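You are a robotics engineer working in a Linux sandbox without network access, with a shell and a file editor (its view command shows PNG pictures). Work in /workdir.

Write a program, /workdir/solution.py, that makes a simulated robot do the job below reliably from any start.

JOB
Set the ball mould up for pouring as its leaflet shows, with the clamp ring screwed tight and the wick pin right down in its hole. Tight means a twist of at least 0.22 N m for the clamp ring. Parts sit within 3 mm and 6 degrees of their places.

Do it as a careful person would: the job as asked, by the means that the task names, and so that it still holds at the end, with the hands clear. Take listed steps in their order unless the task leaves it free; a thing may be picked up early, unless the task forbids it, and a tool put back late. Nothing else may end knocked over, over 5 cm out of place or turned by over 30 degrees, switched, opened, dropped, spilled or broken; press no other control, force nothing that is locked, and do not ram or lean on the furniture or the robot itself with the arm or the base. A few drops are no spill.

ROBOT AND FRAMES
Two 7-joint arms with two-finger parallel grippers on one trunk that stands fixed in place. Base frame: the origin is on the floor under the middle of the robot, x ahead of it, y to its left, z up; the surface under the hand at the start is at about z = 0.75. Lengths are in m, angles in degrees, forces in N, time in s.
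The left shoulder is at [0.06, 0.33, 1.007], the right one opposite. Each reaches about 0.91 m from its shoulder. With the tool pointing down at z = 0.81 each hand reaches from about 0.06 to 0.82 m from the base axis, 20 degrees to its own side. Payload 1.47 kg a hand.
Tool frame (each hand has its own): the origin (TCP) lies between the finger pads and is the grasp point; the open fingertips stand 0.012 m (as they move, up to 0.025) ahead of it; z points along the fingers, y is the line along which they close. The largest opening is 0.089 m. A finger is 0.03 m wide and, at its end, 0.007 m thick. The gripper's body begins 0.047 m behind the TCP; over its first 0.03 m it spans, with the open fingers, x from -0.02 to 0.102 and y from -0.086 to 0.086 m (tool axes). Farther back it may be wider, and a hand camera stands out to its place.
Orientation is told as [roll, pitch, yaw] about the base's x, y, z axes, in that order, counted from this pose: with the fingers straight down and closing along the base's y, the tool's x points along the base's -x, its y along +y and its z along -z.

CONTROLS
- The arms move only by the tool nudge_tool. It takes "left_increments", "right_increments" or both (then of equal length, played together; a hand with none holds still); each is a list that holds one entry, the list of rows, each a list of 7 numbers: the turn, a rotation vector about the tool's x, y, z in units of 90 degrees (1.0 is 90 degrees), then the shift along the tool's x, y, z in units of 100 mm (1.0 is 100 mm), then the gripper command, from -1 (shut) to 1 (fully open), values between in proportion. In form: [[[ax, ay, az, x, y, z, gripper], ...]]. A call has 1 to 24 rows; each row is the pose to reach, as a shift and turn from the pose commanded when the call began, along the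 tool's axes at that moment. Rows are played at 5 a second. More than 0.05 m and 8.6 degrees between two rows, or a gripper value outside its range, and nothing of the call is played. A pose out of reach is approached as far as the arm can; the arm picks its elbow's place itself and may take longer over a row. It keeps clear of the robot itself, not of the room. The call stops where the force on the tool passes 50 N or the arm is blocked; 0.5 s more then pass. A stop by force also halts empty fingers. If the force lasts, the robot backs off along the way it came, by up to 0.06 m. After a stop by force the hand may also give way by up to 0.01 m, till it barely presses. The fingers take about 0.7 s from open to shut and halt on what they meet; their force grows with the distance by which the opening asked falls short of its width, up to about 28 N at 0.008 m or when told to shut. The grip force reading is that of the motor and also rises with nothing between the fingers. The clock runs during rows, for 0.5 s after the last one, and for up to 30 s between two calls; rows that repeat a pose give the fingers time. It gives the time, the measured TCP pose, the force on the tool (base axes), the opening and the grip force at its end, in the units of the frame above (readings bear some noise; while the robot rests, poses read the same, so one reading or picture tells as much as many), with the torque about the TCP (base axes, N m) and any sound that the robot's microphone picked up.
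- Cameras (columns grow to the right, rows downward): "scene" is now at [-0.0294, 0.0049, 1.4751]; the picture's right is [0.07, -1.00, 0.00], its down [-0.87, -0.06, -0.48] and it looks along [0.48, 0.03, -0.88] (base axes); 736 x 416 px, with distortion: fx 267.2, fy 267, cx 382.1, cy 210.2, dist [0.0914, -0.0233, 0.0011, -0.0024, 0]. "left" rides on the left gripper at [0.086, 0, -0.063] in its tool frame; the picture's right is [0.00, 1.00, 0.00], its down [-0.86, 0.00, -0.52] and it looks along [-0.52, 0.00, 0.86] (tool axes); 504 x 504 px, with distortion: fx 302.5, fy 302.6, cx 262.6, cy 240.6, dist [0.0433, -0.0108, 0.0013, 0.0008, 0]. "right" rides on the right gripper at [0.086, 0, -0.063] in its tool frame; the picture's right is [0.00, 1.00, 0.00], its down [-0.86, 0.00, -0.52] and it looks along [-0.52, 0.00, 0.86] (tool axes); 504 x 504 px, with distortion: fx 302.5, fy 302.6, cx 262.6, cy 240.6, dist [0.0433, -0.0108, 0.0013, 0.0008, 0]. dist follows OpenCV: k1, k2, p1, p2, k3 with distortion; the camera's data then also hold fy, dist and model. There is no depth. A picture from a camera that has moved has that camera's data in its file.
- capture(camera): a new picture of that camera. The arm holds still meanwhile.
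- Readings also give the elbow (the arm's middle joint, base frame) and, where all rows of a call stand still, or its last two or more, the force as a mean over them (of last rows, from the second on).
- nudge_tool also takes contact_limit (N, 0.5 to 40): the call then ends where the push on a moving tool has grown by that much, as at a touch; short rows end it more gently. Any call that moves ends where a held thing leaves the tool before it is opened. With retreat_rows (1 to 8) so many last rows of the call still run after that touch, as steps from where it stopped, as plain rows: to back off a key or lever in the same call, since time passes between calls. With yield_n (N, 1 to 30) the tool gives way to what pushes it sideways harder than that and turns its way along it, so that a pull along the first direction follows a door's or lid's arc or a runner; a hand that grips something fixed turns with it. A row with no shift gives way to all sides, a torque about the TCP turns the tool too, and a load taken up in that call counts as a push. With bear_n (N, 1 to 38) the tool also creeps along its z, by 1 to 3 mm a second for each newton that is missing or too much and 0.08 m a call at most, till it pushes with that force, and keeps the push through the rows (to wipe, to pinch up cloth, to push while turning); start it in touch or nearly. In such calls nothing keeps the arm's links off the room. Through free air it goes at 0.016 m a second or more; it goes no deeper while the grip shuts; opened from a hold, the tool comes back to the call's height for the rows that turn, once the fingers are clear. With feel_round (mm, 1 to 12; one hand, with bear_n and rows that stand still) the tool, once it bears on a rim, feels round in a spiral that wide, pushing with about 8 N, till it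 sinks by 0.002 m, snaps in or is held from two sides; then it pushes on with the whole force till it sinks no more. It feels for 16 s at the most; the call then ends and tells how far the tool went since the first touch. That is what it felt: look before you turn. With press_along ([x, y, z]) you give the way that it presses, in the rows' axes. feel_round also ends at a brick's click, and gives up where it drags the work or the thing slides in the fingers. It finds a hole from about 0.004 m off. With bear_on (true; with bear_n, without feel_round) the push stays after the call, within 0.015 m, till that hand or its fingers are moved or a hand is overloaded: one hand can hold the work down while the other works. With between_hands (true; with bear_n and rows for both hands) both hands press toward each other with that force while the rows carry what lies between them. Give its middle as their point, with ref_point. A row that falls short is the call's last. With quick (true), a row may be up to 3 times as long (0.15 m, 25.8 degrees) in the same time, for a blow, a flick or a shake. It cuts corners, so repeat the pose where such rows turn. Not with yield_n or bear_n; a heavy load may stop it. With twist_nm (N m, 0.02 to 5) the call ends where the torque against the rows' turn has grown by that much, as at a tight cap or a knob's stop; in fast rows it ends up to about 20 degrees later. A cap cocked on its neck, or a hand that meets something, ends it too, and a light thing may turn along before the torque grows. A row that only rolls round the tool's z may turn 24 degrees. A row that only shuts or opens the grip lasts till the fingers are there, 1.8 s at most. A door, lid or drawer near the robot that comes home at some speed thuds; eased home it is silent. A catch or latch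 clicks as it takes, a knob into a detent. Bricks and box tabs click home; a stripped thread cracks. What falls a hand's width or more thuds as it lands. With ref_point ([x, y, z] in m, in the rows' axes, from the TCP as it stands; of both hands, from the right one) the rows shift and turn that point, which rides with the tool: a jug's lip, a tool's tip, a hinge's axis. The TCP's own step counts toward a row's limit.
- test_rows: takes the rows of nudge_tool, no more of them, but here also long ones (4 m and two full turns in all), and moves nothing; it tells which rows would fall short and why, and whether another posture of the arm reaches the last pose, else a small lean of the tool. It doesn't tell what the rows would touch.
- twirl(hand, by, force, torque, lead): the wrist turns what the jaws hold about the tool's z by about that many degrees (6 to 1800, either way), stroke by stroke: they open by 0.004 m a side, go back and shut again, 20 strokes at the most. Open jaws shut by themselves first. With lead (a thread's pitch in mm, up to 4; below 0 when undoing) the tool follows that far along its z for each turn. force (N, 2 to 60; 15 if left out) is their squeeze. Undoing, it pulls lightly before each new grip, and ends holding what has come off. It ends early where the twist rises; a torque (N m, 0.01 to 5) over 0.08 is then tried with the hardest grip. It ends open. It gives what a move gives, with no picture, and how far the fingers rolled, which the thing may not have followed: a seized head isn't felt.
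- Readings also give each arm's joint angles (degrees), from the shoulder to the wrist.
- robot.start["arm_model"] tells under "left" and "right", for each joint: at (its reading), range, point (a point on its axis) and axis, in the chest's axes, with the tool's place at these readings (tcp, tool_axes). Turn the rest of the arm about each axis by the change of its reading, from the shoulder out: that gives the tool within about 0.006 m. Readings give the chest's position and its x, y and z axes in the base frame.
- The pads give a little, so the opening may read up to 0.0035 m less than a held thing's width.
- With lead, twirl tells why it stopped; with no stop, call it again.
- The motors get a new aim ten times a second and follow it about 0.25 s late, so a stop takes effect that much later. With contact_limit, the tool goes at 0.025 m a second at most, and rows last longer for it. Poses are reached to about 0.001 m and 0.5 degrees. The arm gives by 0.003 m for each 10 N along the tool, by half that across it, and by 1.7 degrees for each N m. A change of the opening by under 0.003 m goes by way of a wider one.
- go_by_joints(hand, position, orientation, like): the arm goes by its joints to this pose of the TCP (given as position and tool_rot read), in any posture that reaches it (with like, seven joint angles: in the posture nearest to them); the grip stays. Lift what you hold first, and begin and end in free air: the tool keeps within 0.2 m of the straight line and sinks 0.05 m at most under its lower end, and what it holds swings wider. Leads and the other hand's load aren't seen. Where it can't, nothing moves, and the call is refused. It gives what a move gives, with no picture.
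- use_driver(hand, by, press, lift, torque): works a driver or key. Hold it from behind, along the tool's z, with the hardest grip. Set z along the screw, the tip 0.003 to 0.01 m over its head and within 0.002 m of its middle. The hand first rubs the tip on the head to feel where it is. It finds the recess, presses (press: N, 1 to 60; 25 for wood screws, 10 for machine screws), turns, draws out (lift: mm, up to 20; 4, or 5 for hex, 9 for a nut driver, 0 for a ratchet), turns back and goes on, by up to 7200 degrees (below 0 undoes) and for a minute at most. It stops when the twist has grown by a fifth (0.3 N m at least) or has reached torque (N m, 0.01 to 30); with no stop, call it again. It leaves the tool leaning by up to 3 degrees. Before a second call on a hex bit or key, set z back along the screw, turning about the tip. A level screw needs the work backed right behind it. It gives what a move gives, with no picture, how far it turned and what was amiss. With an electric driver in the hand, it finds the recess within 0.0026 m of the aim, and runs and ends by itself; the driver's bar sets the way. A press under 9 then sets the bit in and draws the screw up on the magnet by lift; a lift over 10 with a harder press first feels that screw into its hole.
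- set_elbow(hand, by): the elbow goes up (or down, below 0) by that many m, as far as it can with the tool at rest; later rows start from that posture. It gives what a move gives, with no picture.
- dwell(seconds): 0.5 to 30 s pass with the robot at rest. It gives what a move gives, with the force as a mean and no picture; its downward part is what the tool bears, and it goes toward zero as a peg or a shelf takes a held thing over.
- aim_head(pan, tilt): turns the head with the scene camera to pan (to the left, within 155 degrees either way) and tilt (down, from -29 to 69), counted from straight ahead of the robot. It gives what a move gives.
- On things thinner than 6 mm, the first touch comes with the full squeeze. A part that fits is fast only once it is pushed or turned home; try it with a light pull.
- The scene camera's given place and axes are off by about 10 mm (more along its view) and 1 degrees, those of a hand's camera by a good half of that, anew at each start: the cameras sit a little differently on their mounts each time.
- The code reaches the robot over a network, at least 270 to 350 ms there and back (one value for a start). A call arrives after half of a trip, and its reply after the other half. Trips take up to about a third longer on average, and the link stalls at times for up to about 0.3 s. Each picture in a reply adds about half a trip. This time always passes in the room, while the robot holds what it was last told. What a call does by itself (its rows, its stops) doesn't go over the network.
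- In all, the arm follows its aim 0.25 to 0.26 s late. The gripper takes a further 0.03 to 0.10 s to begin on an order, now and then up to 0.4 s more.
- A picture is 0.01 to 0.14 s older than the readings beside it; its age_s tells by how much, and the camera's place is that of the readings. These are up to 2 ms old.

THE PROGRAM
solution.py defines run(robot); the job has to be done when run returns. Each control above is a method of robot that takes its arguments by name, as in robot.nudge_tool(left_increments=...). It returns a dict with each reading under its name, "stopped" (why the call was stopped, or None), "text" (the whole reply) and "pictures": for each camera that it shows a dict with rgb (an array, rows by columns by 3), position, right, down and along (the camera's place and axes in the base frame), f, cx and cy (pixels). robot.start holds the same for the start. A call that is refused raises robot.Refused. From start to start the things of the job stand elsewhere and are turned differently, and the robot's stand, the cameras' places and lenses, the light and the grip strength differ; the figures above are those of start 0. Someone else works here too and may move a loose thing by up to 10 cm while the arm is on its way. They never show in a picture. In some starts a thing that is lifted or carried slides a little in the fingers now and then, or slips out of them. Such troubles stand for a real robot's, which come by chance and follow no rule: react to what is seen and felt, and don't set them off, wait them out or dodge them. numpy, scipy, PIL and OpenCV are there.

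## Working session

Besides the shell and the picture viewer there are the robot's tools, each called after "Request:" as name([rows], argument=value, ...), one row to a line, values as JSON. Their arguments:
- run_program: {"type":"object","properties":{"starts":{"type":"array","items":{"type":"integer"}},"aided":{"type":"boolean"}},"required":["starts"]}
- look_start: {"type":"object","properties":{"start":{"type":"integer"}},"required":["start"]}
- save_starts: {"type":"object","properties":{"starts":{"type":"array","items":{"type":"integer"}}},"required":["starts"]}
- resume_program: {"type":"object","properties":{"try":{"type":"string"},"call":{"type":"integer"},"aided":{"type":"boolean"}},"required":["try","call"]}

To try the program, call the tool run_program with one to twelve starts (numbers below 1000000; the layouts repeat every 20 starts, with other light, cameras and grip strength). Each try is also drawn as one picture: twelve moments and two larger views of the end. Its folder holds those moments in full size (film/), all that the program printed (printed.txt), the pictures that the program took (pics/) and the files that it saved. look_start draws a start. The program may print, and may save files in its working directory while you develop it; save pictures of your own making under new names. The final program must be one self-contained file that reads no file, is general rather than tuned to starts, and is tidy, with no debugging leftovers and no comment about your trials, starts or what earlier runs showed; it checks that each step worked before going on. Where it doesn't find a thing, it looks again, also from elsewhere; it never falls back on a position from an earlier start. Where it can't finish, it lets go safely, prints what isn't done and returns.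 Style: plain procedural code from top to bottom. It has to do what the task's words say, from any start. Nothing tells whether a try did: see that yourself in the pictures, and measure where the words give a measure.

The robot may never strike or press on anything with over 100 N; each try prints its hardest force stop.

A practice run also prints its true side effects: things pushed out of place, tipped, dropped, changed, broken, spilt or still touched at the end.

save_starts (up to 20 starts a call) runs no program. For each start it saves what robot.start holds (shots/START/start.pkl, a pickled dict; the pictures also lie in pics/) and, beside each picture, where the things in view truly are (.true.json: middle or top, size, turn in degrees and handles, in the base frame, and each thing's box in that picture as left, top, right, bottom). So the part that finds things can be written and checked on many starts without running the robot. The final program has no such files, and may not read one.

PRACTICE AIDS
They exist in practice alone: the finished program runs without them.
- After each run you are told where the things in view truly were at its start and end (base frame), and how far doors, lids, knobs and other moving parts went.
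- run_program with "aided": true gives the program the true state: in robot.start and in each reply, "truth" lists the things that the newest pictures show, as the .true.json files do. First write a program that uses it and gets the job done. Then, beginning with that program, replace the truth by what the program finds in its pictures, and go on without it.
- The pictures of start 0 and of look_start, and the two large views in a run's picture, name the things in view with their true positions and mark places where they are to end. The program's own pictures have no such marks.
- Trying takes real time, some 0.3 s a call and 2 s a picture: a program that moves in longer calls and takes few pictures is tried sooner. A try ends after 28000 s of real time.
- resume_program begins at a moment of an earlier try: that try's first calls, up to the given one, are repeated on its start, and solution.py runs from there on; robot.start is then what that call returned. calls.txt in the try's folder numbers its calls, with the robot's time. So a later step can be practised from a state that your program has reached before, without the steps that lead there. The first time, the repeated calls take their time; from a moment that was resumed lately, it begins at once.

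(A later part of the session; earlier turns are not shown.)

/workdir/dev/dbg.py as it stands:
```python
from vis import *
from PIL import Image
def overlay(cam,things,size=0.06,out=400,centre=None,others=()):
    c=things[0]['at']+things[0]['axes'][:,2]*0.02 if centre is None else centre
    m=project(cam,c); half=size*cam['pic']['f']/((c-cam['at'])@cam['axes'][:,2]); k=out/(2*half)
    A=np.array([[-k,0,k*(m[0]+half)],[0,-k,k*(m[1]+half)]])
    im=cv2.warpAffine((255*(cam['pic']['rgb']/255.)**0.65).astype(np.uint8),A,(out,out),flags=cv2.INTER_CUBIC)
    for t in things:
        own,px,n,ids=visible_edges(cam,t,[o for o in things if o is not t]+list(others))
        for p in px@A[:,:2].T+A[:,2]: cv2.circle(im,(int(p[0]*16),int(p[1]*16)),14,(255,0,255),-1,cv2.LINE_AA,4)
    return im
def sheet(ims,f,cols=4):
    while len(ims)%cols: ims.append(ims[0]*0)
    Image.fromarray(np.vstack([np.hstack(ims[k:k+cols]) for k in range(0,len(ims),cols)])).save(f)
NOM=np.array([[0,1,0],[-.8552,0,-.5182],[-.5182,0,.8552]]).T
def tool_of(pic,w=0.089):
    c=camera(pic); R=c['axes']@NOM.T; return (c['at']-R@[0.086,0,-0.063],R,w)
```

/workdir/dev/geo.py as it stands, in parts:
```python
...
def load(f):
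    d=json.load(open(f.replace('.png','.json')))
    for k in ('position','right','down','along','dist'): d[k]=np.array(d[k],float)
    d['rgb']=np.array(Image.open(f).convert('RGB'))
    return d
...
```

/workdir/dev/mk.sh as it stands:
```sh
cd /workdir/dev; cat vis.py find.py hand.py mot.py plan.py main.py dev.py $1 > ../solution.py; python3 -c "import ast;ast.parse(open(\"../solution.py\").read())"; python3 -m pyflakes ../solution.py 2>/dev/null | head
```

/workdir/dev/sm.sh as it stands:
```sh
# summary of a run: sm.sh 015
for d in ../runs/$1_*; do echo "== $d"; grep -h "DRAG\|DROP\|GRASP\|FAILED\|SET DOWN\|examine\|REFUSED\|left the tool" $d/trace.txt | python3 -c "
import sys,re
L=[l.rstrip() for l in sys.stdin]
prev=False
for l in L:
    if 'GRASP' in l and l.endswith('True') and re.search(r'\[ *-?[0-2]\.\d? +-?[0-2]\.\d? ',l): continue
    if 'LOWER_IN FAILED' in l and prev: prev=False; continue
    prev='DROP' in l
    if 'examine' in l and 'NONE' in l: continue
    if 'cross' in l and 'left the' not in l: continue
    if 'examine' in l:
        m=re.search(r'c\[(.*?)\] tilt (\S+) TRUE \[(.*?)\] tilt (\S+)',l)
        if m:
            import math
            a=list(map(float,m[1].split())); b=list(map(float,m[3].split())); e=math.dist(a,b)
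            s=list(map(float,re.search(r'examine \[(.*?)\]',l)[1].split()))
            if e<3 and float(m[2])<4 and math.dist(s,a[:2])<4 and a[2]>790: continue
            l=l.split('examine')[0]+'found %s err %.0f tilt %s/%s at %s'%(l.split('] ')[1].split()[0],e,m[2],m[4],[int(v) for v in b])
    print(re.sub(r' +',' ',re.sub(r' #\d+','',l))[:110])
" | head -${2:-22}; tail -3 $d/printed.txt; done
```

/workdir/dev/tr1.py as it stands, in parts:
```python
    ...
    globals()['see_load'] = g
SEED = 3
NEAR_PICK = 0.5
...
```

Request:
run_program(starts=[1,2,8,11], aided=true)

```text
start 1: the program ran to its end; ended at 714 s after 312 calls; force stops 0; side effects: none; picture: runs/017_start1/film.png
truly, at the start (base frame, m): lower mould half middle [0.352, 0.097, 0.77], turned 75.0 degrees; upper mould half middle [0.443, -0.013, 0.774], turned -118.0 degrees; mould seal middle [0.587, 0.074, 0.77], turned 117.0 degrees; wick pin middle [0.6, -0.192, 0.807], turned 77.0 degrees; clamp ring middle [0.415, -0.143, 0.767], turned 167.0 degrees; pin block middle [0.601, -0.193, 0.767], turned -103.0 degrees; wooden star middle [0.46, 0.305, 0.808], turned -90.0 degrees; advent candle middle [0.54, 0.305, 0.808], turned 90.0 degrees; seal rest middle [0.587, 0.074, 0.761], turned 117.0 degrees; star block middle [0.5, 0.305, 0.765], turned -90.0 degrees; dish ring middle [0.71, -0.57, 0.768], turned -70.0 degrees; ring rest middle [0.71, -0.57, 0.757], turned -90.0 degrees; candle cup middle [0.41, 0.442, 0.778], turned 90.0 degrees
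truly, at the end (base frame, m): lower mould half middle [0.56, -0.04, 0.793], turned 39.0 degrees; upper mould half middle [0.56, -0.04, 0.832], turned -159.0 degrees; mould seal middle [0.56, -0.04, 0.805], turned 165.0 degrees; wick pin middle [0.561, -0.041, 0.826], turned 95.0 degrees; clamp ring middle [0.56, -0.04, 0.803], turned 149.0 degrees; candle cup middle [0.41, 0.442, 0.778], turned 90.0 degrees; wooden star middle [0.46, 0.305, 0.808], turned -90.0 degrees; candle cup middle [0.41, 0.494, 0.778], turned 90.0 degrees; candle cup middle [0.41, 0.546, 0.778], turned 90.0 degrees; cup block middle [0.41, 0.52, 0.761], turned -90.0 degrees; candle cup middle [0.41, 0.598, 0.778], turned 90.0 degrees; advent candle middle [0.54, 0.305, 0.808], turned 90.0 degrees; star block middle [0.5, 0.305, 0.765], turned -90.0 degrees; stepped holder middle [0.57, 0.52, 0.786], turned -90.0 degrees
The mould is set up.

start 2: the program ran to its end; ended at 614 s after 263 calls; force stops 0; side effects: none; picture: runs/017_start2/film.png
truly, at the start (base frame, m): lower mould half middle [0.528, 0.172, 0.77], turned -151.0 degrees; upper mould half middle [0.354, 0.058, 0.774], turned -167.0 degrees; mould seal middle [0.413, 0.149, 0.77], turned 94.0 degrees; wick pin middle [0.387, -0.112, 0.807], turned 65.0 degrees; clamp ring middle [0.26, -0.146, 0.767], turned -100.0 degrees; pin block middle [0.388, -0.113, 0.767], turned -115.0 degrees; seal rest middle [0.413, 0.149, 0.761], turned 94.0 degrees; advent candle middle [0.44, 0.355, 0.808], turned 90.0 degrees; wooden star middle [0.36, 0.355, 0.808], turned -90.0 degrees; star block middle [0.4, 0.355, 0.765], turned -90.0 degrees; ball mould leaflet middle [0.711, 0.04, 0.883], turned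 -84.0 degrees; candle cup middle [0.31, 0.492, 0.778], turned 90.0 degrees
truly, at the end (base frame, m): lower mould half middle [0.46, 0.01, 0.793], turned 171.0 degrees; upper mould half middle [0.459, 0.01, 0.832], turned -178.0 degrees; wick pin middle [0.459, 0.01, 0.826], turned 82.0 degrees; clamp ring middle [0.46, 0.01, 0.803], turned -95.0 degrees; wooden star middle [0.36, 0.355, 0.808], turned -90.0 degrees; candle cup middle [0.31, 0.492, 0.778], turned 90.0 degrees; advent candle middle [0.44, 0.355, 0.808], turned 90.0 degrees; candle cup middle [0.31, 0.544, 0.778], turned 90.0 degrees; star block middle [0.4, 0.355, 0.765], turned -90.0 degrees; candle cup middle [0.31, 0.596, 0.778], turned 90.0 degrees; cup block middle [0.31, 0.57, 0.761], turned -90.0 degrees; stepped holder middle [0.47, 0.57, 0.786], turned -90.0 degrees; candle cup middle [0.31, 0.648, 0.778], turned 90.0 degrees; seal rest middle [0.413, 0.149, 0.761], turned 95.0 degrees; pin block middle [0.387, -0.114, 0.767], turned -115.0 degrees
The mould is set up.

start 8: the program ran to its end; ended at 1073 s after 444 calls; force stops 0; side effects: none; picture: runs/017_start8/film.png
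truly, at the start (base frame, m): lower mould half middle [0.634, 0.26, 0.77], turned -39.0 degrees; upper mould half middle [0.472, -0.049, 0.774], turned -11.0 degrees; mould seal middle [0.405, 0.127, 0.77], turned 56.0 degrees; wick pin middle [0.62, 0.022, 0.807], turned 119.0 degrees; clamp ring middle [0.355, 0.032, 0.767], turned 102.0 degrees; pin block middle [0.621, 0.021, 0.767], turned -61.0 degrees; seal rest middle [0.405, 0.127, 0.761], turned 56.0 degrees; wooden star middle [0.46, 0.455, 0.808], turned -90.0 degrees; ball mould leaflet middle [0.815, 0.12, 0.883], turned -82.0 degrees; dish ring middle [0.71, -0.42, 0.768], turned -70.0 degrees
truly, at the end (base frame, m): lower mould half middle [0.56, 0.11, 0.793], turned -80.0 degrees; upper mould half middle [0.56, 0.11, 0.832], turned -168.0 degrees; wick pin middle [0.56, 0.11, 0.826], turned 136.0 degrees; clamp ring middle [0.56, 0.11, 0.803], turned 86.0 degrees; wooden star middle [0.46, 0.455, 0.808], turned -90.0 degrees; candle cup middle [0.41, 0.592, 0.778], turned 90.0 degrees; advent candle middle [0.54, 0.455, 0.808], turned 90.0 degrees; star block middle [0.5, 0.455, 0.765], turned -90.0 degrees; candle cup middle [0.41, 0.644, 0.778], turned 90.0 degrees; cup block middle [0.41, 0.67, 0.761], turned -90.0 degrees; candle cup middle [0.41, 0.696, 0.778], turned 90.0 degrees; seal rest middle [0.405, 0.126, 0.761], turned 57.0 degrees
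The mould is set up.

start 11: the program ran to its end; ended at 889 s after 357 calls; force stops 0; side effects: none; picture: runs/017_start11/film.png
truly, at the start (base frame, m): lower mould half middle [0.527, 0.046, 0.77], turned 105.0 degrees; upper mould half middle [0.354, 0.119, 0.774], turned -127.0 degrees; mould seal middle [0.506, 0.135, 0.77], turned 101.0 degrees; wick pin middle [0.426, -0.124, 0.807], turned 113.0 degrees; clamp ring middle [0.303, -0.017, 0.767], turned -55.0 degrees; advent candle middle [0.44, 0.355, 0.808], turned 90.0 degrees; wooden star middle [0.36, 0.355, 0.808], turned -90.0 degrees; seal rest middle [0.506, 0.135, 0.761], turned 101.0 degrees; star block middle [0.4, 0.355, 0.765], turned -90.0 degrees; pin block middle [0.427, -0.125, 0.767], turned -67.0 degrees; ball mould leaflet middle [0.734, 0.032, 0.883], turned -76.0 degrees; candle cup middle [0.31, 0.492, 0.778], turned 90.0 degrees; stepped holder middle [0.47, 0.57, 0.786], turned -90.0 degrees
truly, at the end (base frame, m): lower mould half middle [0.46, 0.01, 0.793], turned 86.0 degrees; upper mould half middle [0.46, 0.01, 0.832], turned 123.0 degrees; wick pin middle [0.461, 0.009, 0.826], turned 127.0 degrees; clamp ring middle [0.46, 0.01, 0.803], turned -71.0 degrees; wooden star middle [0.36, 0.355, 0.808], turned -90.0 degrees; candle cup middle [0.31, 0.492, 0.778], turned 90.0 degrees; advent candle middle [0.44, 0.355, 0.808], turned 90.0 degrees; candle cup middle [0.31, 0.544, 0.778], turned 90.0 degrees; star block middle [0.4, 0.355, 0.765], turned -90.0 degrees; candle cup middle [0.31, 0.596, 0.778], turned 90.0 degrees; cup block middle [0.31, 0.57, 0.761], turned -90.0 degrees; stepped holder middle [0.47, 0.57, 0.786], turned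 -90.0 degrees; candle cup middle [0.31, 0.648, 0.778], turned 90.0 degrees; pin block middle [0.426, -0.125, 0.767], turned -67.0 degrees
The mould is set up.
```

```bash
cd /workdir/dev; sh sm.sh 017 30
```

```text
== ../runs/017_start1
128 === DROP lower stand 12.93 TRUE [549. -33. 830.] tilt 0
147 found lower err 1 tilt 0.2/0 at [546, -40, 816]
147 GRASP lower right [0.2 0.1 4.1] 0.03 cost 15 False
195 SET DOWN lower c[480.5 120.3 770.7] tilt 0.1 TRUE [481. 120. 771.] tilt 0 [-0.1, -0.3, 17.0]
210 found lower err 1 tilt 0.0/0 at [481, 120, 770]
362 === DROP upper pick 35.07 TRUE [476. -22. 831.] tilt 0
381 found upper err 1 tilt 0.0/0 at [483, -14, 774]
The mould is set up.
== ../runs/017_start11
135 === DROP lower stand 9.15 TRUE [457. 18. 829.] tilt 0
155 found lower err 1 tilt 17.9/18 at [462, 7, 807]
155 GRASP lower left [ 8.9 3.6 -32.9] 0.03 cost 15 False
212 SET DOWN lower c[559.8 -50.7 771.1] tilt 0.4 TRUE [560. -51. 771.] tilt 0 [-0.2, -12.0, 32.8]
229 found lower err 1 tilt 0.0/0 at [560, -51, 770]
379 === DROP upper stand 43.15 TRUE [422. 32. 851.] tilt 1
468 found upper err 2 tilt 105.0/106 at [344, 74, 771]
498 GRASP upper left [ 0. 0. 149.9] 0.05 cost 31 False
529 SET DOWN upper c[378.3 89.7 786.5] tilt 49.5 TRUE [378. 91. 787.] tilt 54 [0.0, 55.0, 43.6]
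547 found upper err 1 tilt 0.0/0 at [400, 115, 774]
884 found pin err 2 tilt 1.0/3 at [461, 9, 826]
The mould is set up.
== ../runs/017_start2
127 === DROP lower pick 41.42 TRUE [511. 134. 819.] tilt 0
147 found lower err 1 tilt 0.0/0 at [511, 134, 770]
The mould is set up.
== ../runs/017_start8
122 === DROP lower pick 26.97 TRUE [621. 236. 790.] tilt 0
141 found lower err 1 tilt 0.0/0 at [622, 237, 770]
184 nudge_tool left ['cross', 'travel'] [602.1 199.6 864.3] [-0.4, -0.1, 12.7] F [0.4, -1.9, 0.1] w 31.70 | th
187 LOWER_IN FAILED lower 31.70
201 found lower err 1 tilt 0.0/0 at [623, 208, 770]
340 === DROP upper stand 15.26 TRUE [574. 110. 850.] tilt 1
398 found upper err 1 tilt 105.2/106 at [544, -12, 771]
430 GRASP upper left [ 0. 36. 175.9] 0.05 cost 73 False
468 SET DOWN upper c[519. 207.1 780.3] tilt 86.1 TRUE [521. 210. 775.] tilt 90 [0.5, 55.0, 55.7]
484 found upper err 1 tilt 104.9/105 at [516, 203, 770]
516 GRASP upper left [ -9.9 -12. 54.9] 0.05 cost 29 False
548 SET DOWN upper c[520.1 209.3 784.6] tilt 38.5 TRUE [520. 209. 785.] tilt 40 [-0.2, 54.8, 55.1]
564 found upper err 0 tilt 0.0/0 at [538, 230, 774]
678 === DROP ring stand 8.19 TRUE [551. 109. 887.] tilt 0
697 found ring err 1 tilt 19.2/19 at [554, 110, 837]
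697 GRASP ring left [ 0. -7.2 6.6] 0.02 cost 15 False
758 SET DOWN ring c[598.7 209.7 767.3] tilt 0.1 TRUE [599. 210. 768.] tilt 0 [-0.1, 11.9, -112.7]
781 found ring err 1 tilt 0.0/0 at [599, 210, 767]
The mould is set up.
```

```bash
cd /workdir/dev; python3 - <<'E'
t=open('tr1.py').read()
t=t[:t.index('SEED = 3')]+'''SEED = 4
NEAR_PICK = 0.0
TIMES = dict()
CHANCE = dict(lower=1, seal=0.5, upper=0.0, ring=1, pin=0)
OFFSET = dict(lower=(0.02, 0.05), seal=(0.025, 0.06), upper=(0.005, 0.05), ring=(0.015, 0.05), pin=(0.015, 0.08))
'''
open('tr1.py','w').write(t)
E
sh mk.sh tr1.py
```

```text
(no output)
```

Request:
run_program(starts=[0,10,13,19], aided=true)

```text
start 0: the program ran to its end; ended at 822 s after 340 calls; force stops 0; side effects: none; picture: runs/018_start0/film.png
truly, at the start (base frame, m): lower mould half middle [0.351, 0.107, 0.77], turned 159.0 degrees; upper mould half middle [0.269, -0.016, 0.774], turned -138.0 degrees; mould seal middle [0.456, 0.119, 0.77], turned 80.0 degrees; wick pin middle [0.377, -0.073, 0.807], turned 112.0 degrees; clamp ring middle [0.359, -0.183, 0.767], turned -33.0 degrees; seal rest middle [0.456, 0.119, 0.761], turned 80.0 degrees; ball mould leaflet middle [0.655, 0.098, 0.883], turned -84.0 degrees; advent candle middle [0.44, 0.355, 0.808], turned 90.0 degrees; wooden star middle [0.36, 0.355, 0.808], turned -90.0 degrees; star block middle [0.4, 0.355, 0.765], turned -90.0 degrees; pin block middle [0.378, -0.074, 0.767], turned -68.0 degrees; candle cup middle [0.31, 0.492, 0.778], turned 90.0 degrees
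truly, at the end (base frame, m): upper mould half middle [0.46, 0.01, 0.832], turned -158.0 degrees; wick pin middle [0.46, 0.01, 0.826], turned 135.0 degrees; clamp ring middle [0.46, 0.01, 0.803], turned -126.0 degrees; wooden star middle [0.36, 0.355, 0.808], turned -90.0 degrees; candle cup middle [0.31, 0.492, 0.778], turned 90.0 degrees; advent candle middle [0.44, 0.355, 0.808], turned 90.0 degrees; candle cup middle [0.31, 0.544, 0.778], turned 90.0 degrees; star block middle [0.4, 0.355, 0.765], turned -90.0 degrees; candle cup middle [0.31, 0.596, 0.778], turned 90.0 degrees; cup block middle [0.31, 0.57, 0.761], turned -90.0 degrees; stepped holder middle [0.47, 0.57, 0.786], turned -90.0 degrees; candle cup middle [0.31, 0.648, 0.778], turned 90.0 degrees
The mould is set up.

start 10: the program ran to its end; ended at 469 s after 179 calls; force stops 0; side effects: none; picture: runs/018_start10/film.png
truly, at the start (base frame, m): lower mould half middle [0.449, 0.045, 0.77], turned -173.0 degrees; upper mould half middle [0.492, -0.05, 0.774], turned 113.0 degrees; mould seal middle [0.711, 0.058, 0.77], turned 28.0 degrees; wick pin middle [0.416, -0.141, 0.807], turned 71.0 degrees; clamp ring middle [0.315, -0.063, 0.767], turned -125.0 degrees; pin block middle [0.416, -0.142, 0.767], turned -109.0 degrees; seal rest middle [0.711, 0.058, 0.761], turned 28.0 degrees; wooden star middle [0.753, 0.244, 0.808], turned -135.0 degrees; dish ring middle [0.311, -0.552, 0.768], turned -115.0 degrees; advent candle middle [0.81, 0.187, 0.808], turned 45.0 degrees; ring rest middle [0.311, -0.552, 0.757], turned -135.0 degrees; star block middle [0.781, 0.216, 0.765], turned -135.0 degrees
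truly, at the end (base frame, m): lower mould half middle [0.714, -0.1, 0.775], turned 119.0 degrees; upper mould half middle [0.492, -0.05, 0.774], turned 113.0 degrees; mould seal middle [0.711, 0.058, 0.77], turned 28.0 degrees; wick pin middle [0.416, -0.141, 0.807], turned 71.0 degrees; clamp ring middle [0.315, -0.063, 0.767], turned -125.0 degrees; dish ring middle [0.311, -0.552, 0.768], turned -115.0 degrees; ring rest middle [0.311, -0.552, 0.757], turned -135.0 degrees; warmer leg middle [0.438, -0.608, 0.81], turned 45.0 degrees; warmer leg middle [0.403, -0.644, 0.81], turned 45.0 degrees; leg block middle [0.403, -0.644, 0.761], turned -135.0 degrees; pin block middle [0.416, -0.142, 0.767], turned -109.0 degrees
Stopped: the lower mould half was not found.
Not fitted: lower mould half, seal, upper mould half, clamp ring, wick pin

start 13: the program ran to its end; ended at 584 s after 194 calls; force stops 0; side effects: none; picture: runs/018_start13/film.png
truly, at the start (base frame, m): lower mould half middle [0.499, 0.241, 0.77], turned 80.0 degrees; upper mould half middle [0.447, 0.013, 0.774], turned 78.0 degrees; mould seal middle [0.516, 0.142, 0.77], turned 58.0 degrees; wick pin middle [0.544, -0.161, 0.807], turned 112.0 degrees; clamp ring middle [0.4, -0.108, 0.767], turned -31.0 degrees; pin block middle [0.545, -0.161, 0.767], turned -68.0 degrees; wooden star middle [0.46, 0.355, 0.808], turned -90.0 degrees; advent candle middle [0.54, 0.355, 0.808], turned 90.0 degrees; star block middle [0.5, 0.355, 0.765], turned -90.0 degrees; seal rest middle [0.516, 0.142, 0.761], turned 58.0 degrees; candle cup middle [0.41, 0.492, 0.778], turned 90.0 degrees; candle cup middle [0.41, 0.544, 0.778], turned 90.0 degrees; ball mould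 leaflet middle [0.775, 0.107, 0.883], turned -104.0 degrees
truly, at the end (base frame, m): lower mould half middle [0.469, 0.158, 0.775], turned 161.0 degrees; upper mould half middle [0.447, 0.013, 0.774], turned 78.0 degrees; mould seal middle [0.516, 0.142, 0.77], turned 58.0 degrees; wick pin middle [0.544, -0.161, 0.807], turned 112.0 degrees; clamp ring middle [0.4, -0.108, 0.767], turned -31.0 degrees; wooden star middle [0.46, 0.355, 0.808], turned -90.0 degrees; candle cup middle [0.41, 0.492, 0.778], turned 90.0 degrees; candle cup middle [0.41, 0.544, 0.778], turned 90.0 degrees; advent candle middle [0.54, 0.355, 0.808], turned 90.0 degrees; candle cup middle [0.41, 0.596, 0.778], turned 90.0 degrees; cup block middle [0.41, 0.57, 0.761], turned -90.0 degrees; star block middle [0.5, 0.355, 0.765], turned -90.0 degrees; candle cup middle [0.41, 0.648, 0.778], turned 90.0 degrees; stepped holder middle [0.57, 0.57, 0.786], turned -90.0 degrees
Stopped: the lower mould half was not found.
Not fitted: lower mould half, seal, upper mould half, clamp ring, wick pin

start 19: the program ran to its end; ended at 1175 s after 433 calls; force stops 0; side effects: none; picture: runs/018_start19/film.png
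truly, at the start (base frame, m): lower mould half middle [0.713, 0.18, 0.77], turned -47.0 degrees; upper mould half middle [0.43, 0.073, 0.774], turned -145.0 degrees; mould seal middle [0.595, 0.271, 0.77], turned 107.0 degrees; wick pin middle [0.599, 0.0, 0.807], turned 51.0 degrees; clamp ring middle [0.414, -0.089, 0.767], turned 89.0 degrees; pin block middle [0.599, -0.001, 0.767], turned -129.0 degrees; seal rest middle [0.595, 0.271, 0.761], turned 107.0 degrees; wooden star middle [0.51, 0.455, 0.808], turned -90.0 degrees; advent candle middle [0.59, 0.455, 0.808], turned 90.0 degrees; star block middle [0.55, 0.455, 0.765], turned -90.0 degrees
truly, at the end (base frame, m): upper mould half middle [0.61, 0.111, 0.832], turned -136.0 degrees; wick pin middle [0.611, 0.11, 0.826], turned 54.0 degrees; clamp ring middle [0.61, 0.11, 0.803], turned 69.0 degrees; wooden star middle [0.51, 0.455, 0.808], turned -90.0 degrees; candle cup middle [0.46, 0.592, 0.778], turned 90.0 degrees; star block middle [0.55, 0.455, 0.765], turned -90.0 degrees; advent candle middle [0.59, 0.455, 0.808], turned 90.0 degrees; candle cup middle [0.46, 0.644, 0.778], turned 90.0 degrees
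The mould is set up.
```

```bash
cd /workdir/dev; sh sm.sh 018 36
```

```text
== ../runs/018_start0
123 === DROP lower stand 29.60 TRUE [446. -15. 829.] tilt 1
144 found lower err 2 tilt 0.6/0 at [481, -67, 770]
254 === DROP seal stand 49.25 TRUE [497. 39. 829.] tilt 0
284 found seal err 1 tilt 9.7/10 at [523, 56, 757]
313 GRASP seal right [-1.7 -2.4 10.3] 0.00 cost 25 False
346 SET DOWN seal c[341.3 69.8 758.5] tilt 0.1 TRUE [340. 70. 758.] tilt 1 [-0.1, -12.1, -44.6]
363 found seal err 1 tilt 0.0/0 at [340, 70, 752]
408 PICK FAILED seal (74, 74, 89)
452 found seal err 1 tilt 0.0/0 at [319, 159, 752]
The mould is set up.
== ../runs/018_start10
128 === DROP lower stand 24.32 TRUE [583. -47. 830.] tilt 0
Stopped: the lower mould half was not found.
Not fitted: lower mould half, seal, upper mould half, clamp ring, wick pin
== ../runs/018_start13
126 === DROP lower stand 38.76 TRUE [531. -17. 830.] tilt 0
Stopped: the lower mould half was not found.
Not fitted: lower mould half, seal, upper mould half, clamp ring, wick pin
== ../runs/018_start19
131 === DROP lower stand 46.90 TRUE [540. 230. 771.] tilt 0
221 found lower err 1 tilt 0.0/0 at [540, 230, 770]
268 LOWER_IN FAILED lower 31.30
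581 found ring err 1 tilt 0.0/0 at [414, -89, 767]
581 GRASP ring left [ 0. -12. 50.] 0.02 cost 8 True
631 === DROP ring stand 49.82 TRUE [632. 65. 888.] tilt 1
728 found ring err 1 tilt 0.0/0 at [750, -26, 767]
762 GRASP ring left [ 0. 36. 170.] 0.02 cost 20 False
800 SET DOWN ring c[508. 151.9 767.3] tilt 0.2 TRUE [509. 152. 768.] tilt 0 [0.3, 36.0, 118.2]
818 found ring err 1 tilt 0.0/0 at [509, 152, 767]
870 PICK FAILED ring (82, 82, 89)
920 found ring err 1 tilt 0.0/0 at [490, 97, 767]
The mould is set up.
```

```bash
cd /workdir/dev; sed -n '/DROP/,$p' ../runs/018_start10/trace.txt | cut -c1-170 | head -50; echo; sed -n '/DROP/,$p' ../runs/018_start13/trace.txt | cut -c1-170 | head -50; cat show.py; cat c1.py
```

```text
128 #56 === DROP lower stand 24.32 TRUE [583. -47. 830.] tilt 0
128 #57   REL lower mould half [ 0.1 -0.4 16.2] 0 -> [-63.1  14.4  70.9] 79 w 72.00 ['grip', 'hover_over', 'lower_in']
130 #58   REL lower mould half [-63.1  14.4  70.9] 79 -> [-134.7  -45.9   91.6] 79 w 72.00 ['move', 'rise', 'hover_over']
133 #59   not holding ['lower_in', 'transfer'] 32.00 [582.2 -45.5 866.4]  []
133 #59 LOWER_IN FAILED lower 32.00
133 #59   not holding ['transfer', 'assemble'] 32.00 [582.2 -45.5 866.4]  []
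148 #68     find_on_stand lower c[580.3 -66.6 789.7] tilt 2.5 0.00 TRUE [ 714. -100.  775.] tilt 79
148 #68     find_any_way lower c[ 628.1 -100.   889. ] tilt 122.3 0.24 TRUE [ 714. -100.  775.] tilt 79
148 #68   examine [580.  -69.9] NONE TRUE [ 714. -100.  775.] tilt 79
178 #74     find_upright lower c[ 696.  -104.5  770.5] tilt 0.0 0.26 TRUE [ 714. -100.  775.] tilt 79
190 #80     find_upright lower c[524.6 -43.1 770.5] tilt 0.0 0.34 TRUE [ 714. -100.  775.] tilt 79
190 #80     find_any_way NONE 0.00 TRUE [ 714. -100.  775.] tilt 79
190 #80   examine [ 726.8 -101.5] NONE TRUE [ 714. -100.  775.] tilt 79
203 #86     find_upright lower c[ 704.  -160.   770.5] tilt 0.0 0.20 TRUE [ 714. -100.  775.] tilt 79
203 #86     find_any_way NONE 0.00 TRUE [ 714. -100.  775.] tilt 79
203 #86   examine [ 670.8 -161.5] NONE TRUE [ 714. -100.  775.] tilt 79
216 #92     find_upright lower c[ 699.5 -107.3  770.5] tilt 0.0 0.21 TRUE [ 714. -100.  775.] tilt 79
216 #92     find_any_way lower c[ 651.3 -235.4  780.2] tilt 139.7 0.29 TRUE [ 714. -100.  775.] tilt 79
216 #92   examine [ 602.8 -209.5] NONE TRUE [ 714. -100.  775.] tilt 79
245 #100     find_upright lower c[ 701.5 -109.7  770.5] tilt 0.0 0.27 TRUE [ 714. -100.  775.] tilt 79
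258 #106     find_upright lower c[ 742.6 -520.5  770.5] tilt 0.0 0.27 TRUE [ 714. -100.  775.] tilt 79
258 #106     find_any_way NONE 0.00 TRUE [ 714. -100.  775.] tilt 79
258 #106   examine [ 600.  -237.9] NONE TRUE [ 714. -100.  775.] tilt 79
272 #112     find_upright lower c[510.8 -56.1 770.5] tilt 0.0 0.26 TRUE [ 714. -100.  775.] tilt 79
272 #112     find_any_way NONE 0.00 TRUE [ 714. -100.  775.] tilt 79
272 #112   examine [ 624.  -273.9] NONE TRUE [ 714. -100.  775.] tilt 79
278 #113   cross False right ['take_turn', 'likely_spots', 'search'] [ 280. -400. 1080.] [-1.8 -3.8 -0.3] [   9.  -52.  -16.  137.  -12.   94. -157.]
278 #114    go_by_joints  left ['make_ready', 'take_turn'] [ 390.1  159.8 1060.1] [-0.1, 0.1, 0.1] F [-0.4, 0.3, -0.1] w 88.90 | None  [  47.  -22.  -17.  122.   -6.   79
291 #122     find_upright lower c[ 690.9 -151.9  770.5] tilt 0.0 0.28 TRUE [ 714. -100.  775.] tilt 79
298 #124    go_by_joints  right ['make_ready', 'take_turn'] [ 389.3 -161.3 1060.1] [0.0, 0.0, 0.0] F [0.2, -0.5, 0.3] w 88.70 | None  [  47.  -22.  -17.  122.   -6.   79.
310 #130     find_on_stand lower c[576.2 -66.8 791.5] tilt 3.3 0.01 TRUE [ 714. -100.  775.] tilt 79
310 #130     find_any_way lower c[628.  -99.9 886.3] tilt 130.9 0.26 TRUE [ 714. -100.  775.] tilt 79
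310 #130   examine [580.  -69.9] NONE TRUE [ 714. -100.  775.] tilt 79
340 #136     find_upright lower c[ 695.7 -104.9  770.5] tilt 0.0 0.24 TRUE [ 714. -100.  775.] tilt 79
351 #142     find_upright lower c[524.7 -43.5 770.5] tilt 0.0 0.35 TRUE [ 714. -100.  775.] tilt 79
351 #142     find_any_way NONE 0.00 TRUE [ 714. -100.  775.] tilt 79
351 #142   examine [ 726.8 -101.5] NONE TRUE [ 714. -100.  775.] tilt 79
364 #148     find_upright lower c[ 698.2 -104.9  770.5] tilt 0.0 0.23 TRUE [ 714. -100.  775.] tilt 79
364 #148     find_any_way lower c[ 649.4 -246.7  772.6] tilt 102.7 0.31 TRUE [ 714. -100.  775.] tilt 79
364 #148   examine [ 598.8 -213.5] NONE TRUE [ 714. -100.  775.] tilt 79
396 #154     find_upright lower c[514.4 -47.1 770.5] tilt 0.0 0.26 TRUE [ 714. -100.  775.] tilt 79
396 #154     find_any_way NONE 0.00 TRUE [ 714. -100.  775.] tilt 79
396 #154   examine [ 686.8 -149.5] NONE TRUE [ 714. -100.  775.] tilt 79
411 #162     find_upright lower c[ 702.2 -109.4  770.5] tilt 0.0 0.26 TRUE [ 714. -100.  775.] tilt 79
425 #168     find_upright lower c[511.8 -56.6 770.5] tilt 0.0 0.24 TRUE [ 714. -100.  775.] tilt 79
425 #168     find_any_way lower c[ 707.7 -325.8  775.2] tilt 77.3 0.27 TRUE [ 714. -100.  775.] tilt 79
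425 #168   examine [ 676.  -341.9] NONE TRUE [ 714. -100.  775.] tilt 79
448 #170    go_by_joints  left ['make_ready', 'take_turn'] [ 390.3  160.7 1060.1] [-0.2, 0.0, 0.1] F [0.2, -0.5, 0.0] w 88.90 | None  [  47.  -22.  -17.  122.   -6.   79.
462 #178     find_upright lower c[ 694.4 -155.4  770.5] tilt 0.0 0.30 TRUE [ 714. -100.  775.] tilt 79
469 #179   cross False left ['run', 'run', '<module>'] [ 280.  400. 1080.] [ 3.9  0.1 -1.5] [  27.  -56.  -24.  136.  -20.   97. -145.]

126 #53 === DROP lower stand 38.76 TRUE [531. -17. 830.] tilt 0
126 #54   REL lower mould half [ 0.1 -0.3 16. ] 0 -> [194.   64.6  70.1] 78 w 71.80 ['grip', 'hover_over', 'lower_in']
128 #55   REL lower mould half [194.   64.6  70.1] 78 -> [ 80.7 171.5  89.3] 79 w 71.80 ['move', 'rise', 'hover_over']
129 #56   REL lower mould half [ 80.7 171.5  89.3] 79 -> [ 70.7 172.1  89.4] 79 w 32.00 ['grip', 'hover_over', 'lower_in']
131 #56   not holding ['lower_in', 'transfer'] 32.00 [530.6 -16.4 865. ]  []
131 #56 LOWER_IN FAILED lower 32.00
131 #56   not holding ['transfer', 'assemble'] 32.00 [530.6 -16.4 865. ]  []
145 #65     find_upright lower c[466.4 152.6 770.5] tilt 0.0 0.25 TRUE [469. 158. 775.] tilt 79
145 #65     find_any_way lower c[564.6 -55.3 884.8] tilt 134.6 0.09 TRUE [469. 158. 775.] tilt 79
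145 #65   examine [531.4 -16.4] NONE TRUE [469. 158. 775.] tilt 79
178 #71     find_on_stand lower c[556.4  10.2 791.4] tilt 0.8 0.01 TRUE [469. 158. 775.] tilt 79
178 #71     find_any_way lower c[589.9  -1.7 881.5] tilt 145.9 0.17 TRUE [469. 158. 775.] tilt 79
178 #71   examine [559.9   9.5] NONE TRUE [469. 158. 775.] tilt 79
208 #77     find_upright lower c[466.9 150.2 770.5] tilt 0.0 0.24 TRUE [469. 158. 775.] tilt 79
220 #83     find_upright lower c[465.1 159.8 770.5] tilt 0.0 0.23 TRUE [469. 158. 775.] tilt 79
220 #83     find_any_way lower c[465.6 158.7 773.7] tilt 164.2 0.30 TRUE [469. 158. 775.] tilt 79
220 #83   examine [467.4 167.6] NONE TRUE [469. 158. 775.] tilt 79
252 #89     find_upright lower c[458.6 145.1 770.5] tilt 0.0 0.23 TRUE [469. 158. 775.] tilt 79
252 #89     find_any_way NONE 0.00 TRUE [469. 158. 775.] tilt 79
252 #89   examine [663.4  47.6] NONE TRUE [469. 158. 775.] tilt 79
264 #95     find_upright lower c[467.4 159.3 770.5] tilt 0.0 0.26 TRUE [469. 158. 775.] tilt 79
264 #95     find_any_way NONE 0.00 TRUE [469. 158. 775.] tilt 79
264 #95   examine [683.4 131.6] NONE TRUE [469. 158. 775.] tilt 79
280 #103     find_upright lower c[467.5 157.  770.5] tilt 0.0 0.24 TRUE [469. 158. 775.] tilt 79
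287 #105    go_by_joints  right ['make_ready', 'take_turn'] [ 390.2 -160.7 1059.5] [0.1, 0.0, -0.2] F [-0.4, -0.3, 0.1] w 88.80 | None  [  48.  -22.  -17.  123.   -6.   7
300 #111     find_upright lower c[472.3  19.1 770.5] tilt 0.0 0.32 TRUE [469. 158. 775.] tilt 79
300 #111     find_any_way lower c[686.1 -30.1 786.2] tilt 18.1 0.33 TRUE [469. 158. 775.] tilt 79
300 #111   examine [635.9 -50.5] NONE TRUE [469. 158. 775.] tilt 79
329 #119     find_upright lower c[682.3  50.  770.5] tilt 0.0 0.30 TRUE [469. 158. 775.] tilt 79
341 #125     find_upright lower c[673.2  49.7 770.5] tilt 0.0 0.21 TRUE [469. 158. 775.] tilt 79
341 #125     find_any_way lower c[575.4  -1.  884.2] tilt 159.8 0.18 TRUE [469. 158. 775.] tilt 79
341 #125   examine [531.4 -16.4] NONE TRUE [469. 158. 775.] tilt 79
375 #131     find_on_stand lower c[555.8  12.  792.9] tilt 3.4 0.00 TRUE [469. 158. 775.] tilt 79
375 #131     find_any_way lower c[595.2  24.8 879.2] tilt 163.8 0.18 TRUE [469. 158. 775.] tilt 79
375 #131   examine [559.9   9.5] NONE TRUE [469. 158. 775.] tilt 79
404 #137     find_upright lower c[469.2 151.  770.5] tilt 0.0 0.29 TRUE [469. 158. 775.] tilt 79
410 #139    go_by_joints  left ['make_ready', 'take_turn'] [ 390.3  160.3 1060. ] [0.2, 0.0, 0.0] F [0.6, -0.3, 0.2] w 88.90 | None  [  47.  -22.  -16.  122.   -6.   79. 
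422 #145     find_upright lower c[660.2 113.3 770.5] tilt 0.0 0.22 TRUE [469. 158. 775.] tilt 79
422 #145     find_any_way lower c[468.2 160.  772. ] tilt 153.8 0.28 TRUE [469. 158. 775.] tilt 79
422 #145   examine [471.4 167.6] NONE TRUE [469. 158. 775.] tilt 79
445 #147    go_by_joints  right ['make_ready', 'take_turn'] [ 389.5 -160.8 1060.1] [0.2, 0.0, 0.0] F [-0.4, 1.0, 0.3] w 88.80 | None  [  47.  -22.  -17.  123.   -6.   79.
458 #153     find_upright lower c[ 958.6 -138.2  770.5] tilt 0.0 0.15 TRUE [469. 158. 775.] tilt 79
458 #153     find_any_way lower c[ 624.2 -282.1  765.1] tilt 165.5 0.16 TRUE [469. 158. 775.] tilt 79
458 #153   examine [ 619.4 -276.4] NONE TRUE [469. 158. 775.] tilt 79
482 #155    go_by_joints  left ['make_ready', 'take_turn'] [ 389.4  160.7 1060.2] [0.1, 0.1, 0.2] F [0.3, 0.3, 0.3] w 88.90 | None  [  48.  -22.  -17.  122.   -6.   79. -
495 #161     find_upright lower c[469.9   7.5 770.5] tilt 0.0 0.36 TRUE [469. 158. 775.] tilt 79
495 #161     find_any_way NONE 0.00 TRUE [469. 158. 775.] tilt 79
495 #161   examine [663.4  47.6] NONE TRUE [469. 158. 775.] tilt 79
500 #163    go_by_joints  right ['make_ready', 'take_turn'] [ 389.1 -161.  1059.8] [0.0, 0.0, -0.3] F [0.8, 0.5, 0.5] w 88.80 | None  [  48.  -22.  -17.  123.   -6.   79.
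515 #171     find_upright lower c[679.1  49.8 770.5] tilt 0.0 0.29 TRUE [469. 158. 775.] tilt 79
import sys,pickle
from dbg import *
d=pickle.load(open(f'../runs/{sys.argv[1]}/log.pkl','rb'))
t0,t1=map(float,sys.argv[2].split('-'))
size=int(sys.argv[3]) if len(sys.argv)>3 else 320
full=len(sys.argv)>4
ims=[]
for L in d['log']:
    if t0<=L['t']<=t1 and L['hand']!='scene':
        cam=camera(L['pic'],L['mount'])
        if L['things'] and not full:
            t=L['things'][0]
            im=overlay(cam,L['things'],0.065,size,centre=t['at']+t['axes'][:,2]*(0.05 if t['name']=='pin' else 0.01))
        else:
            im=(255*(L['pic']['rgb']/255.)**0.7).astype(np.uint8)
            for t in L['things']:
                for p in visible_edges(cam,t)[1]: cv2.circle(im,(int(p[0]*16),int(p[1]*16)),10,(255,0,255),-1,cv2.LINE_AA,4)
            im=cv2.resize(im[::-1,::-1],(size,size),interpolation=cv2.INTER_AREA)
        cv2.putText(im,'%d %s'%(L['t'],L['tag']),(2,12),0,0.45,(255,255,0)); ims.append(im)
sheet(ims,'../v/a.png',min(len(ims),1680//size))
import pickle,time
src=open('/workdir/solution.py').read()
g={}; exec(src,g)
import numpy as np
for run,k0 in (('014_start5',0),('014_start4',0),('015_start5',20),('015_start12',0),('015_start12',30),('015_start6',0)):
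    d=pickle.load(open(f'/workdir/runs/{run}/log.pkl','rb'))
    g['state'].update(d['state'],reading={'time_s':0},failed=[],fitted=['lower','seal','upper','ring'])
    Ls=[L for L in d['log'] if L['things'] and L.get('name')=='pin' and g['tilt_of'](L['things'][0])>45][k0//3*3:][:3]
    cams=[g['camera'](L['pic'],L['mount']) for L in Ls]
    t,m=g['find_any_way']('pin',cams,Ls[0]['spot'],g['stack_at'](g['state']['stand'][Ls[0]['hand']]),g['state']['holders'])
    print(run,g['ctr'](t),'%.2f'%m,[(x['centre'],x['tilt']) for L in Ls for x in L['truth'] if x['name']=='wick pin'][:1])
    for k in range(3):
        t0=time.time(); r=g['choose_grasp'](t); at,dep=g['grasp_point'](t,r['axes'],r['band']); print('  ',g['OUT'][-1][5:],'%.1f'%(time.time()-t0),'depth %.1f'%(dep*1e3),'clear %.1f'%(1e3*g['clearance'](at,r['axes'],g['hand_boxes'](r['band']['gap']),g['obstacles'](['pin'])))); g['state']['failed'].append(r)
```

```bash
cd /workdir/dev; python3 show.py 018_start13 212-221 504 full; cp ../v/a.png ../v/b.png; python3 show.py 018_start10 182-191 504 full; python3 -c "
import cv2,numpy as np
cv2.imwrite('../v/a.png',np.vstack([cv2.imread('../v/b.png'),cv2.imread('../v/a.png')]))"; cat dbg.py
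```

```text
from vis import *
from PIL import Image
def overlay(cam,things,size=0.06,out=400,centre=None,others=()):
    c=things[0]['at']+things[0]['axes'][:,2]*0.02 if centre is None else centre
    m=project(cam,c); half=size*cam['pic']['f']/((c-cam['at'])@cam['axes'][:,2]); k=out/(2*half)
    A=np.array([[-k,0,k*(m[0]+half)],[0,-k,k*(m[1]+half)]])
    im=cv2.warpAffine((255*(cam['pic']['rgb']/255.)**0.65).astype(np.uint8),A,(out,out),flags=cv2.INTER_CUBIC)
    for t in things:
        own,px,n,ids=visible_edges(cam,t,[o for o in things if o is not t]+list(others))
        for p in px@A[:,:2].T+A[:,2]: cv2.circle(im,(int(p[0]*16),int(p[1]*16)),14,(255,0,255),-1,cv2.LINE_AA,4)
    return im
def sheet(ims,f,cols=4):
    while len(ims)%cols: ims.append(ims[0]*0)
    Image.fromarray(np.vstack([np.hstack(ims[k:k+cols]) for k in range(0,len(ims),cols)])).save(f)
NOM=np.array([[0,1,0],[-.8552,0,-.5182],[-.5182,0,.8552]]).T
def tool_of(pic,w=0.089):
    c=camera(pic); R=c['axes']@NOM.T; return (c['at']-R@[0.086,0,-0.063],R,w)
```

View /workdir/v/a.png

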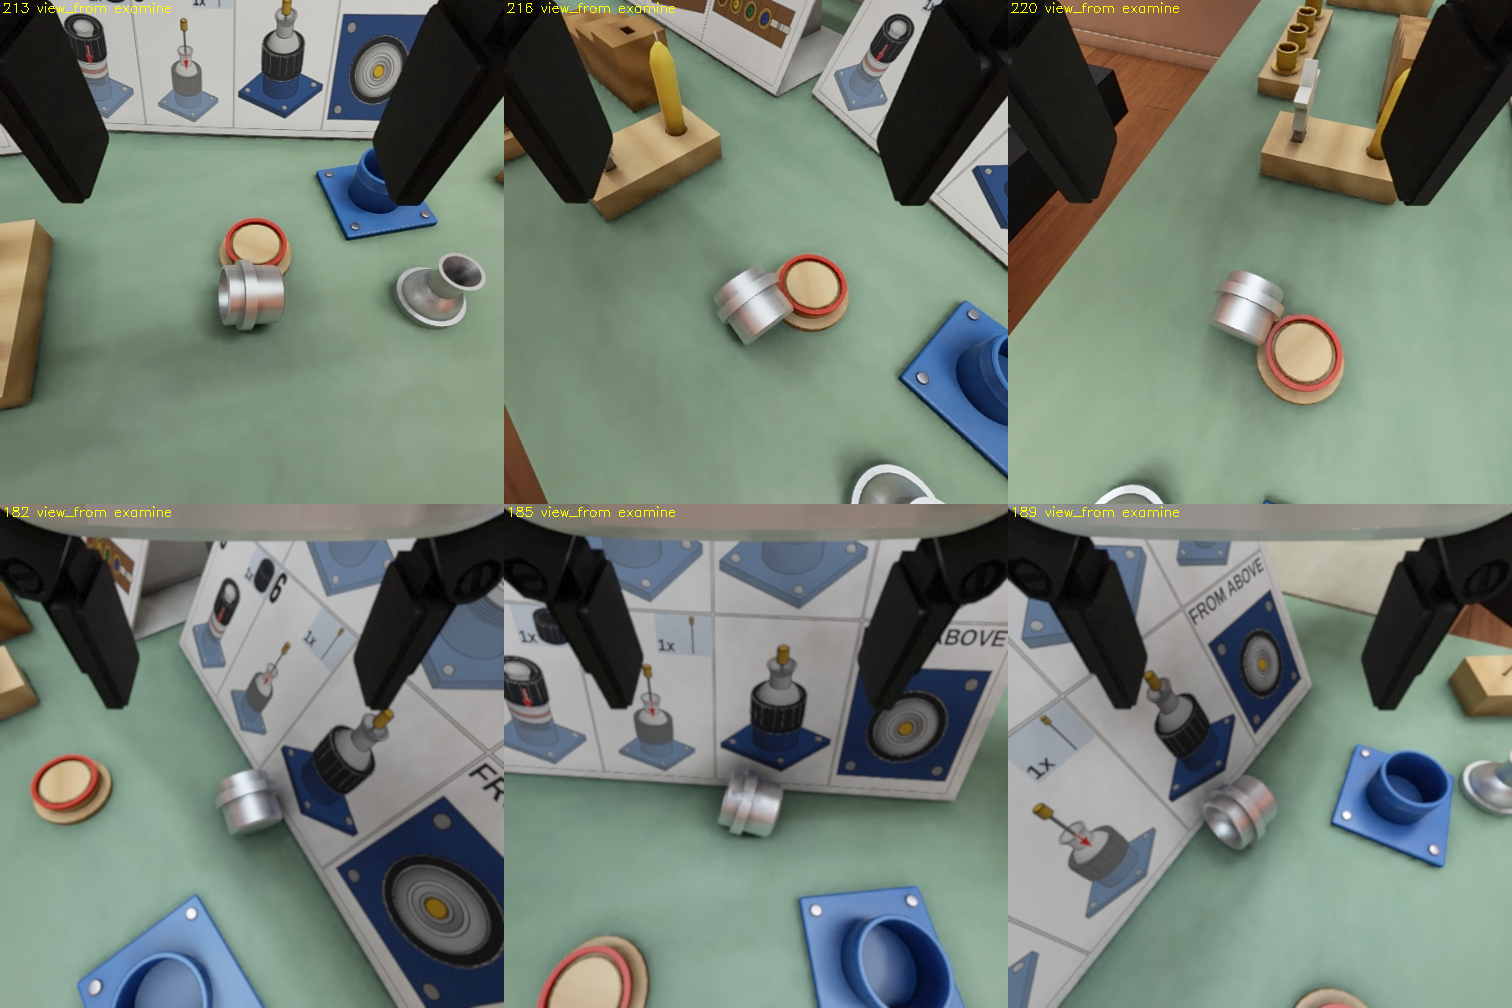

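```bash
cd /workdir/dev; cat > c3.py <<'E'
import pickle,time,sys,glob
src=''.join(open(f).read() for f in 'vis.py find.py hand.py mot.py plan.py main.py dev.py'.split())
g={}; exec(src,g)
import numpy as np
def cases(runs):
    for run in runs:
        d=pickle.load(open(f'{run}/log.pkl','rb'))
        Ls=[L for L in d['log'] if 'name' in L]
        for k in range(0,len(Ls),3):
            L=Ls[k+2]; T=[x for M in Ls[k:k+3] for x in M['truth'] if x['name']==g['NM'][L['name']]]
            yield run,d,Ls[k:k+3],T[-1] if T else None
if __name__=='__main__':
  for run,d,Ls,T in cases(['../runs/018_start13','../runs/018_start10']):
    L=Ls[2]
    if not T or np.linalg.norm(np.array(T['centre'])[:2]-L['spot'][:2])>0.04: continue
    g['state'].update(d['state'],reading={'time_s':0},failed=[],fitted=L['fitted'])
    cams=[g['camera'](L['pic'],L['mount']) for L in Ls]
    print(run,L['t'],T)
    out=[]
    for h in np.radians(np.arange(0,360,10)):
        ax=g['Rot'].from_euler('yz',[np.radians(T['tilt']),h]).as_matrix()
        th=g['thing_at']('lower',np.array(T['centre'])-ax[:,2]*0.0205,ax)
        sh=g['lattice'](0.004,0.002)
        out.append([np.degrees(h)]+[g['edge_scores'](th,cams,sh,blur=b).max() for b in (2.5,1.2,0)]+[g['refine'](th,cams,[])[1],g['coloured'](th,cams)])
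    out=np.array(out); np.set_printoptions(precision=2); print(out[np.argsort(-out[:,4])[:6]])
E
python3 c3.py
```

```text
../runs/018_start13 220.1 {'name': 'lower mould half', 'centre': [0.469, 0.158, 0.775], 'size': [0.052, 0.052, 0.041], 'yaw': 161.0, 'tilt': 79, 'foot_top_z': [0.735, 0.815]}
[[ 80.     0.13   0.2    0.23   0.78   1.  ]
 [ 90.     0.14   0.22   0.27   0.75   1.  ]
 [ 70.     0.04   0.06   0.06   0.26   1.  ]
 [270.     0.04   0.07   0.11   0.25   1.  ]
 [260.     0.03   0.05   0.06   0.25   1.  ]
 [ 50.     0.03   0.05   0.04   0.24   1.  ]]
../runs/018_start13 422.1 {'name': 'lower mould half', 'centre': [0.469, 0.158, 0.775], 'size': [0.052, 0.052, 0.041], 'yaw': 161.0, 'tilt': 79, 'foot_top_z': [0.735, 0.815]}
[[ 80.     0.14   0.2    0.23   0.8    1.  ]
 [ 90.     0.14   0.22   0.27   0.8    1.  ]
 [ 60.     0.05   0.06   0.05   0.25   1.  ]
 [260.     0.04   0.06   0.07   0.25   1.  ]
 [340.     0.1    0.11   0.12   0.25   1.  ]
 [270.     0.05   0.09   0.11   0.25   1.  ]]
../runs/018_start10 189.9 {'name': 'lower mould half', 'centre': [0.714, -0.1, 0.775], 'size': [0.052, 0.052, 0.041], 'yaw': 119.0, 'tilt': 79, 'foot_top_z': [0.741, 0.809]}
[[ 30.     0.19   0.29   0.34   0.67   1.  ]
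 [ 20.     0.16   0.23   0.25   0.55   1.  ]
 [200.     0.05   0.07   0.09   0.29   1.  ]
 [210.     0.02   0.04   0.06   0.26   1.  ]
 [ 40.     0.11   0.14   0.14   0.24   1.  ]
 [230.     0.03   0.04   0.07   0.24   1.  ]]
../runs/018_start10 351.2 {'name': 'lower mould half', 'centre': [0.714, -0.1, 0.775], 'size': [0.052, 0.052, 0.041], 'yaw': 119.0, 'tilt': 79, 'foot_top_z': [0.741, 0.809]}
[[ 30.     0.19   0.28   0.33   0.65   1.  ]
 [ 20.     0.15   0.21   0.24   0.59   1.  ]
 [200.     0.04   0.06   0.09   0.29   1.  ]
 [ 40.     0.11   0.13   0.14   0.25   1.  ]
 [300.     0.09   0.1    0.11   0.24   1.  ]
 [150.     0.13   0.15   0.14   0.24   1.  ]]
```

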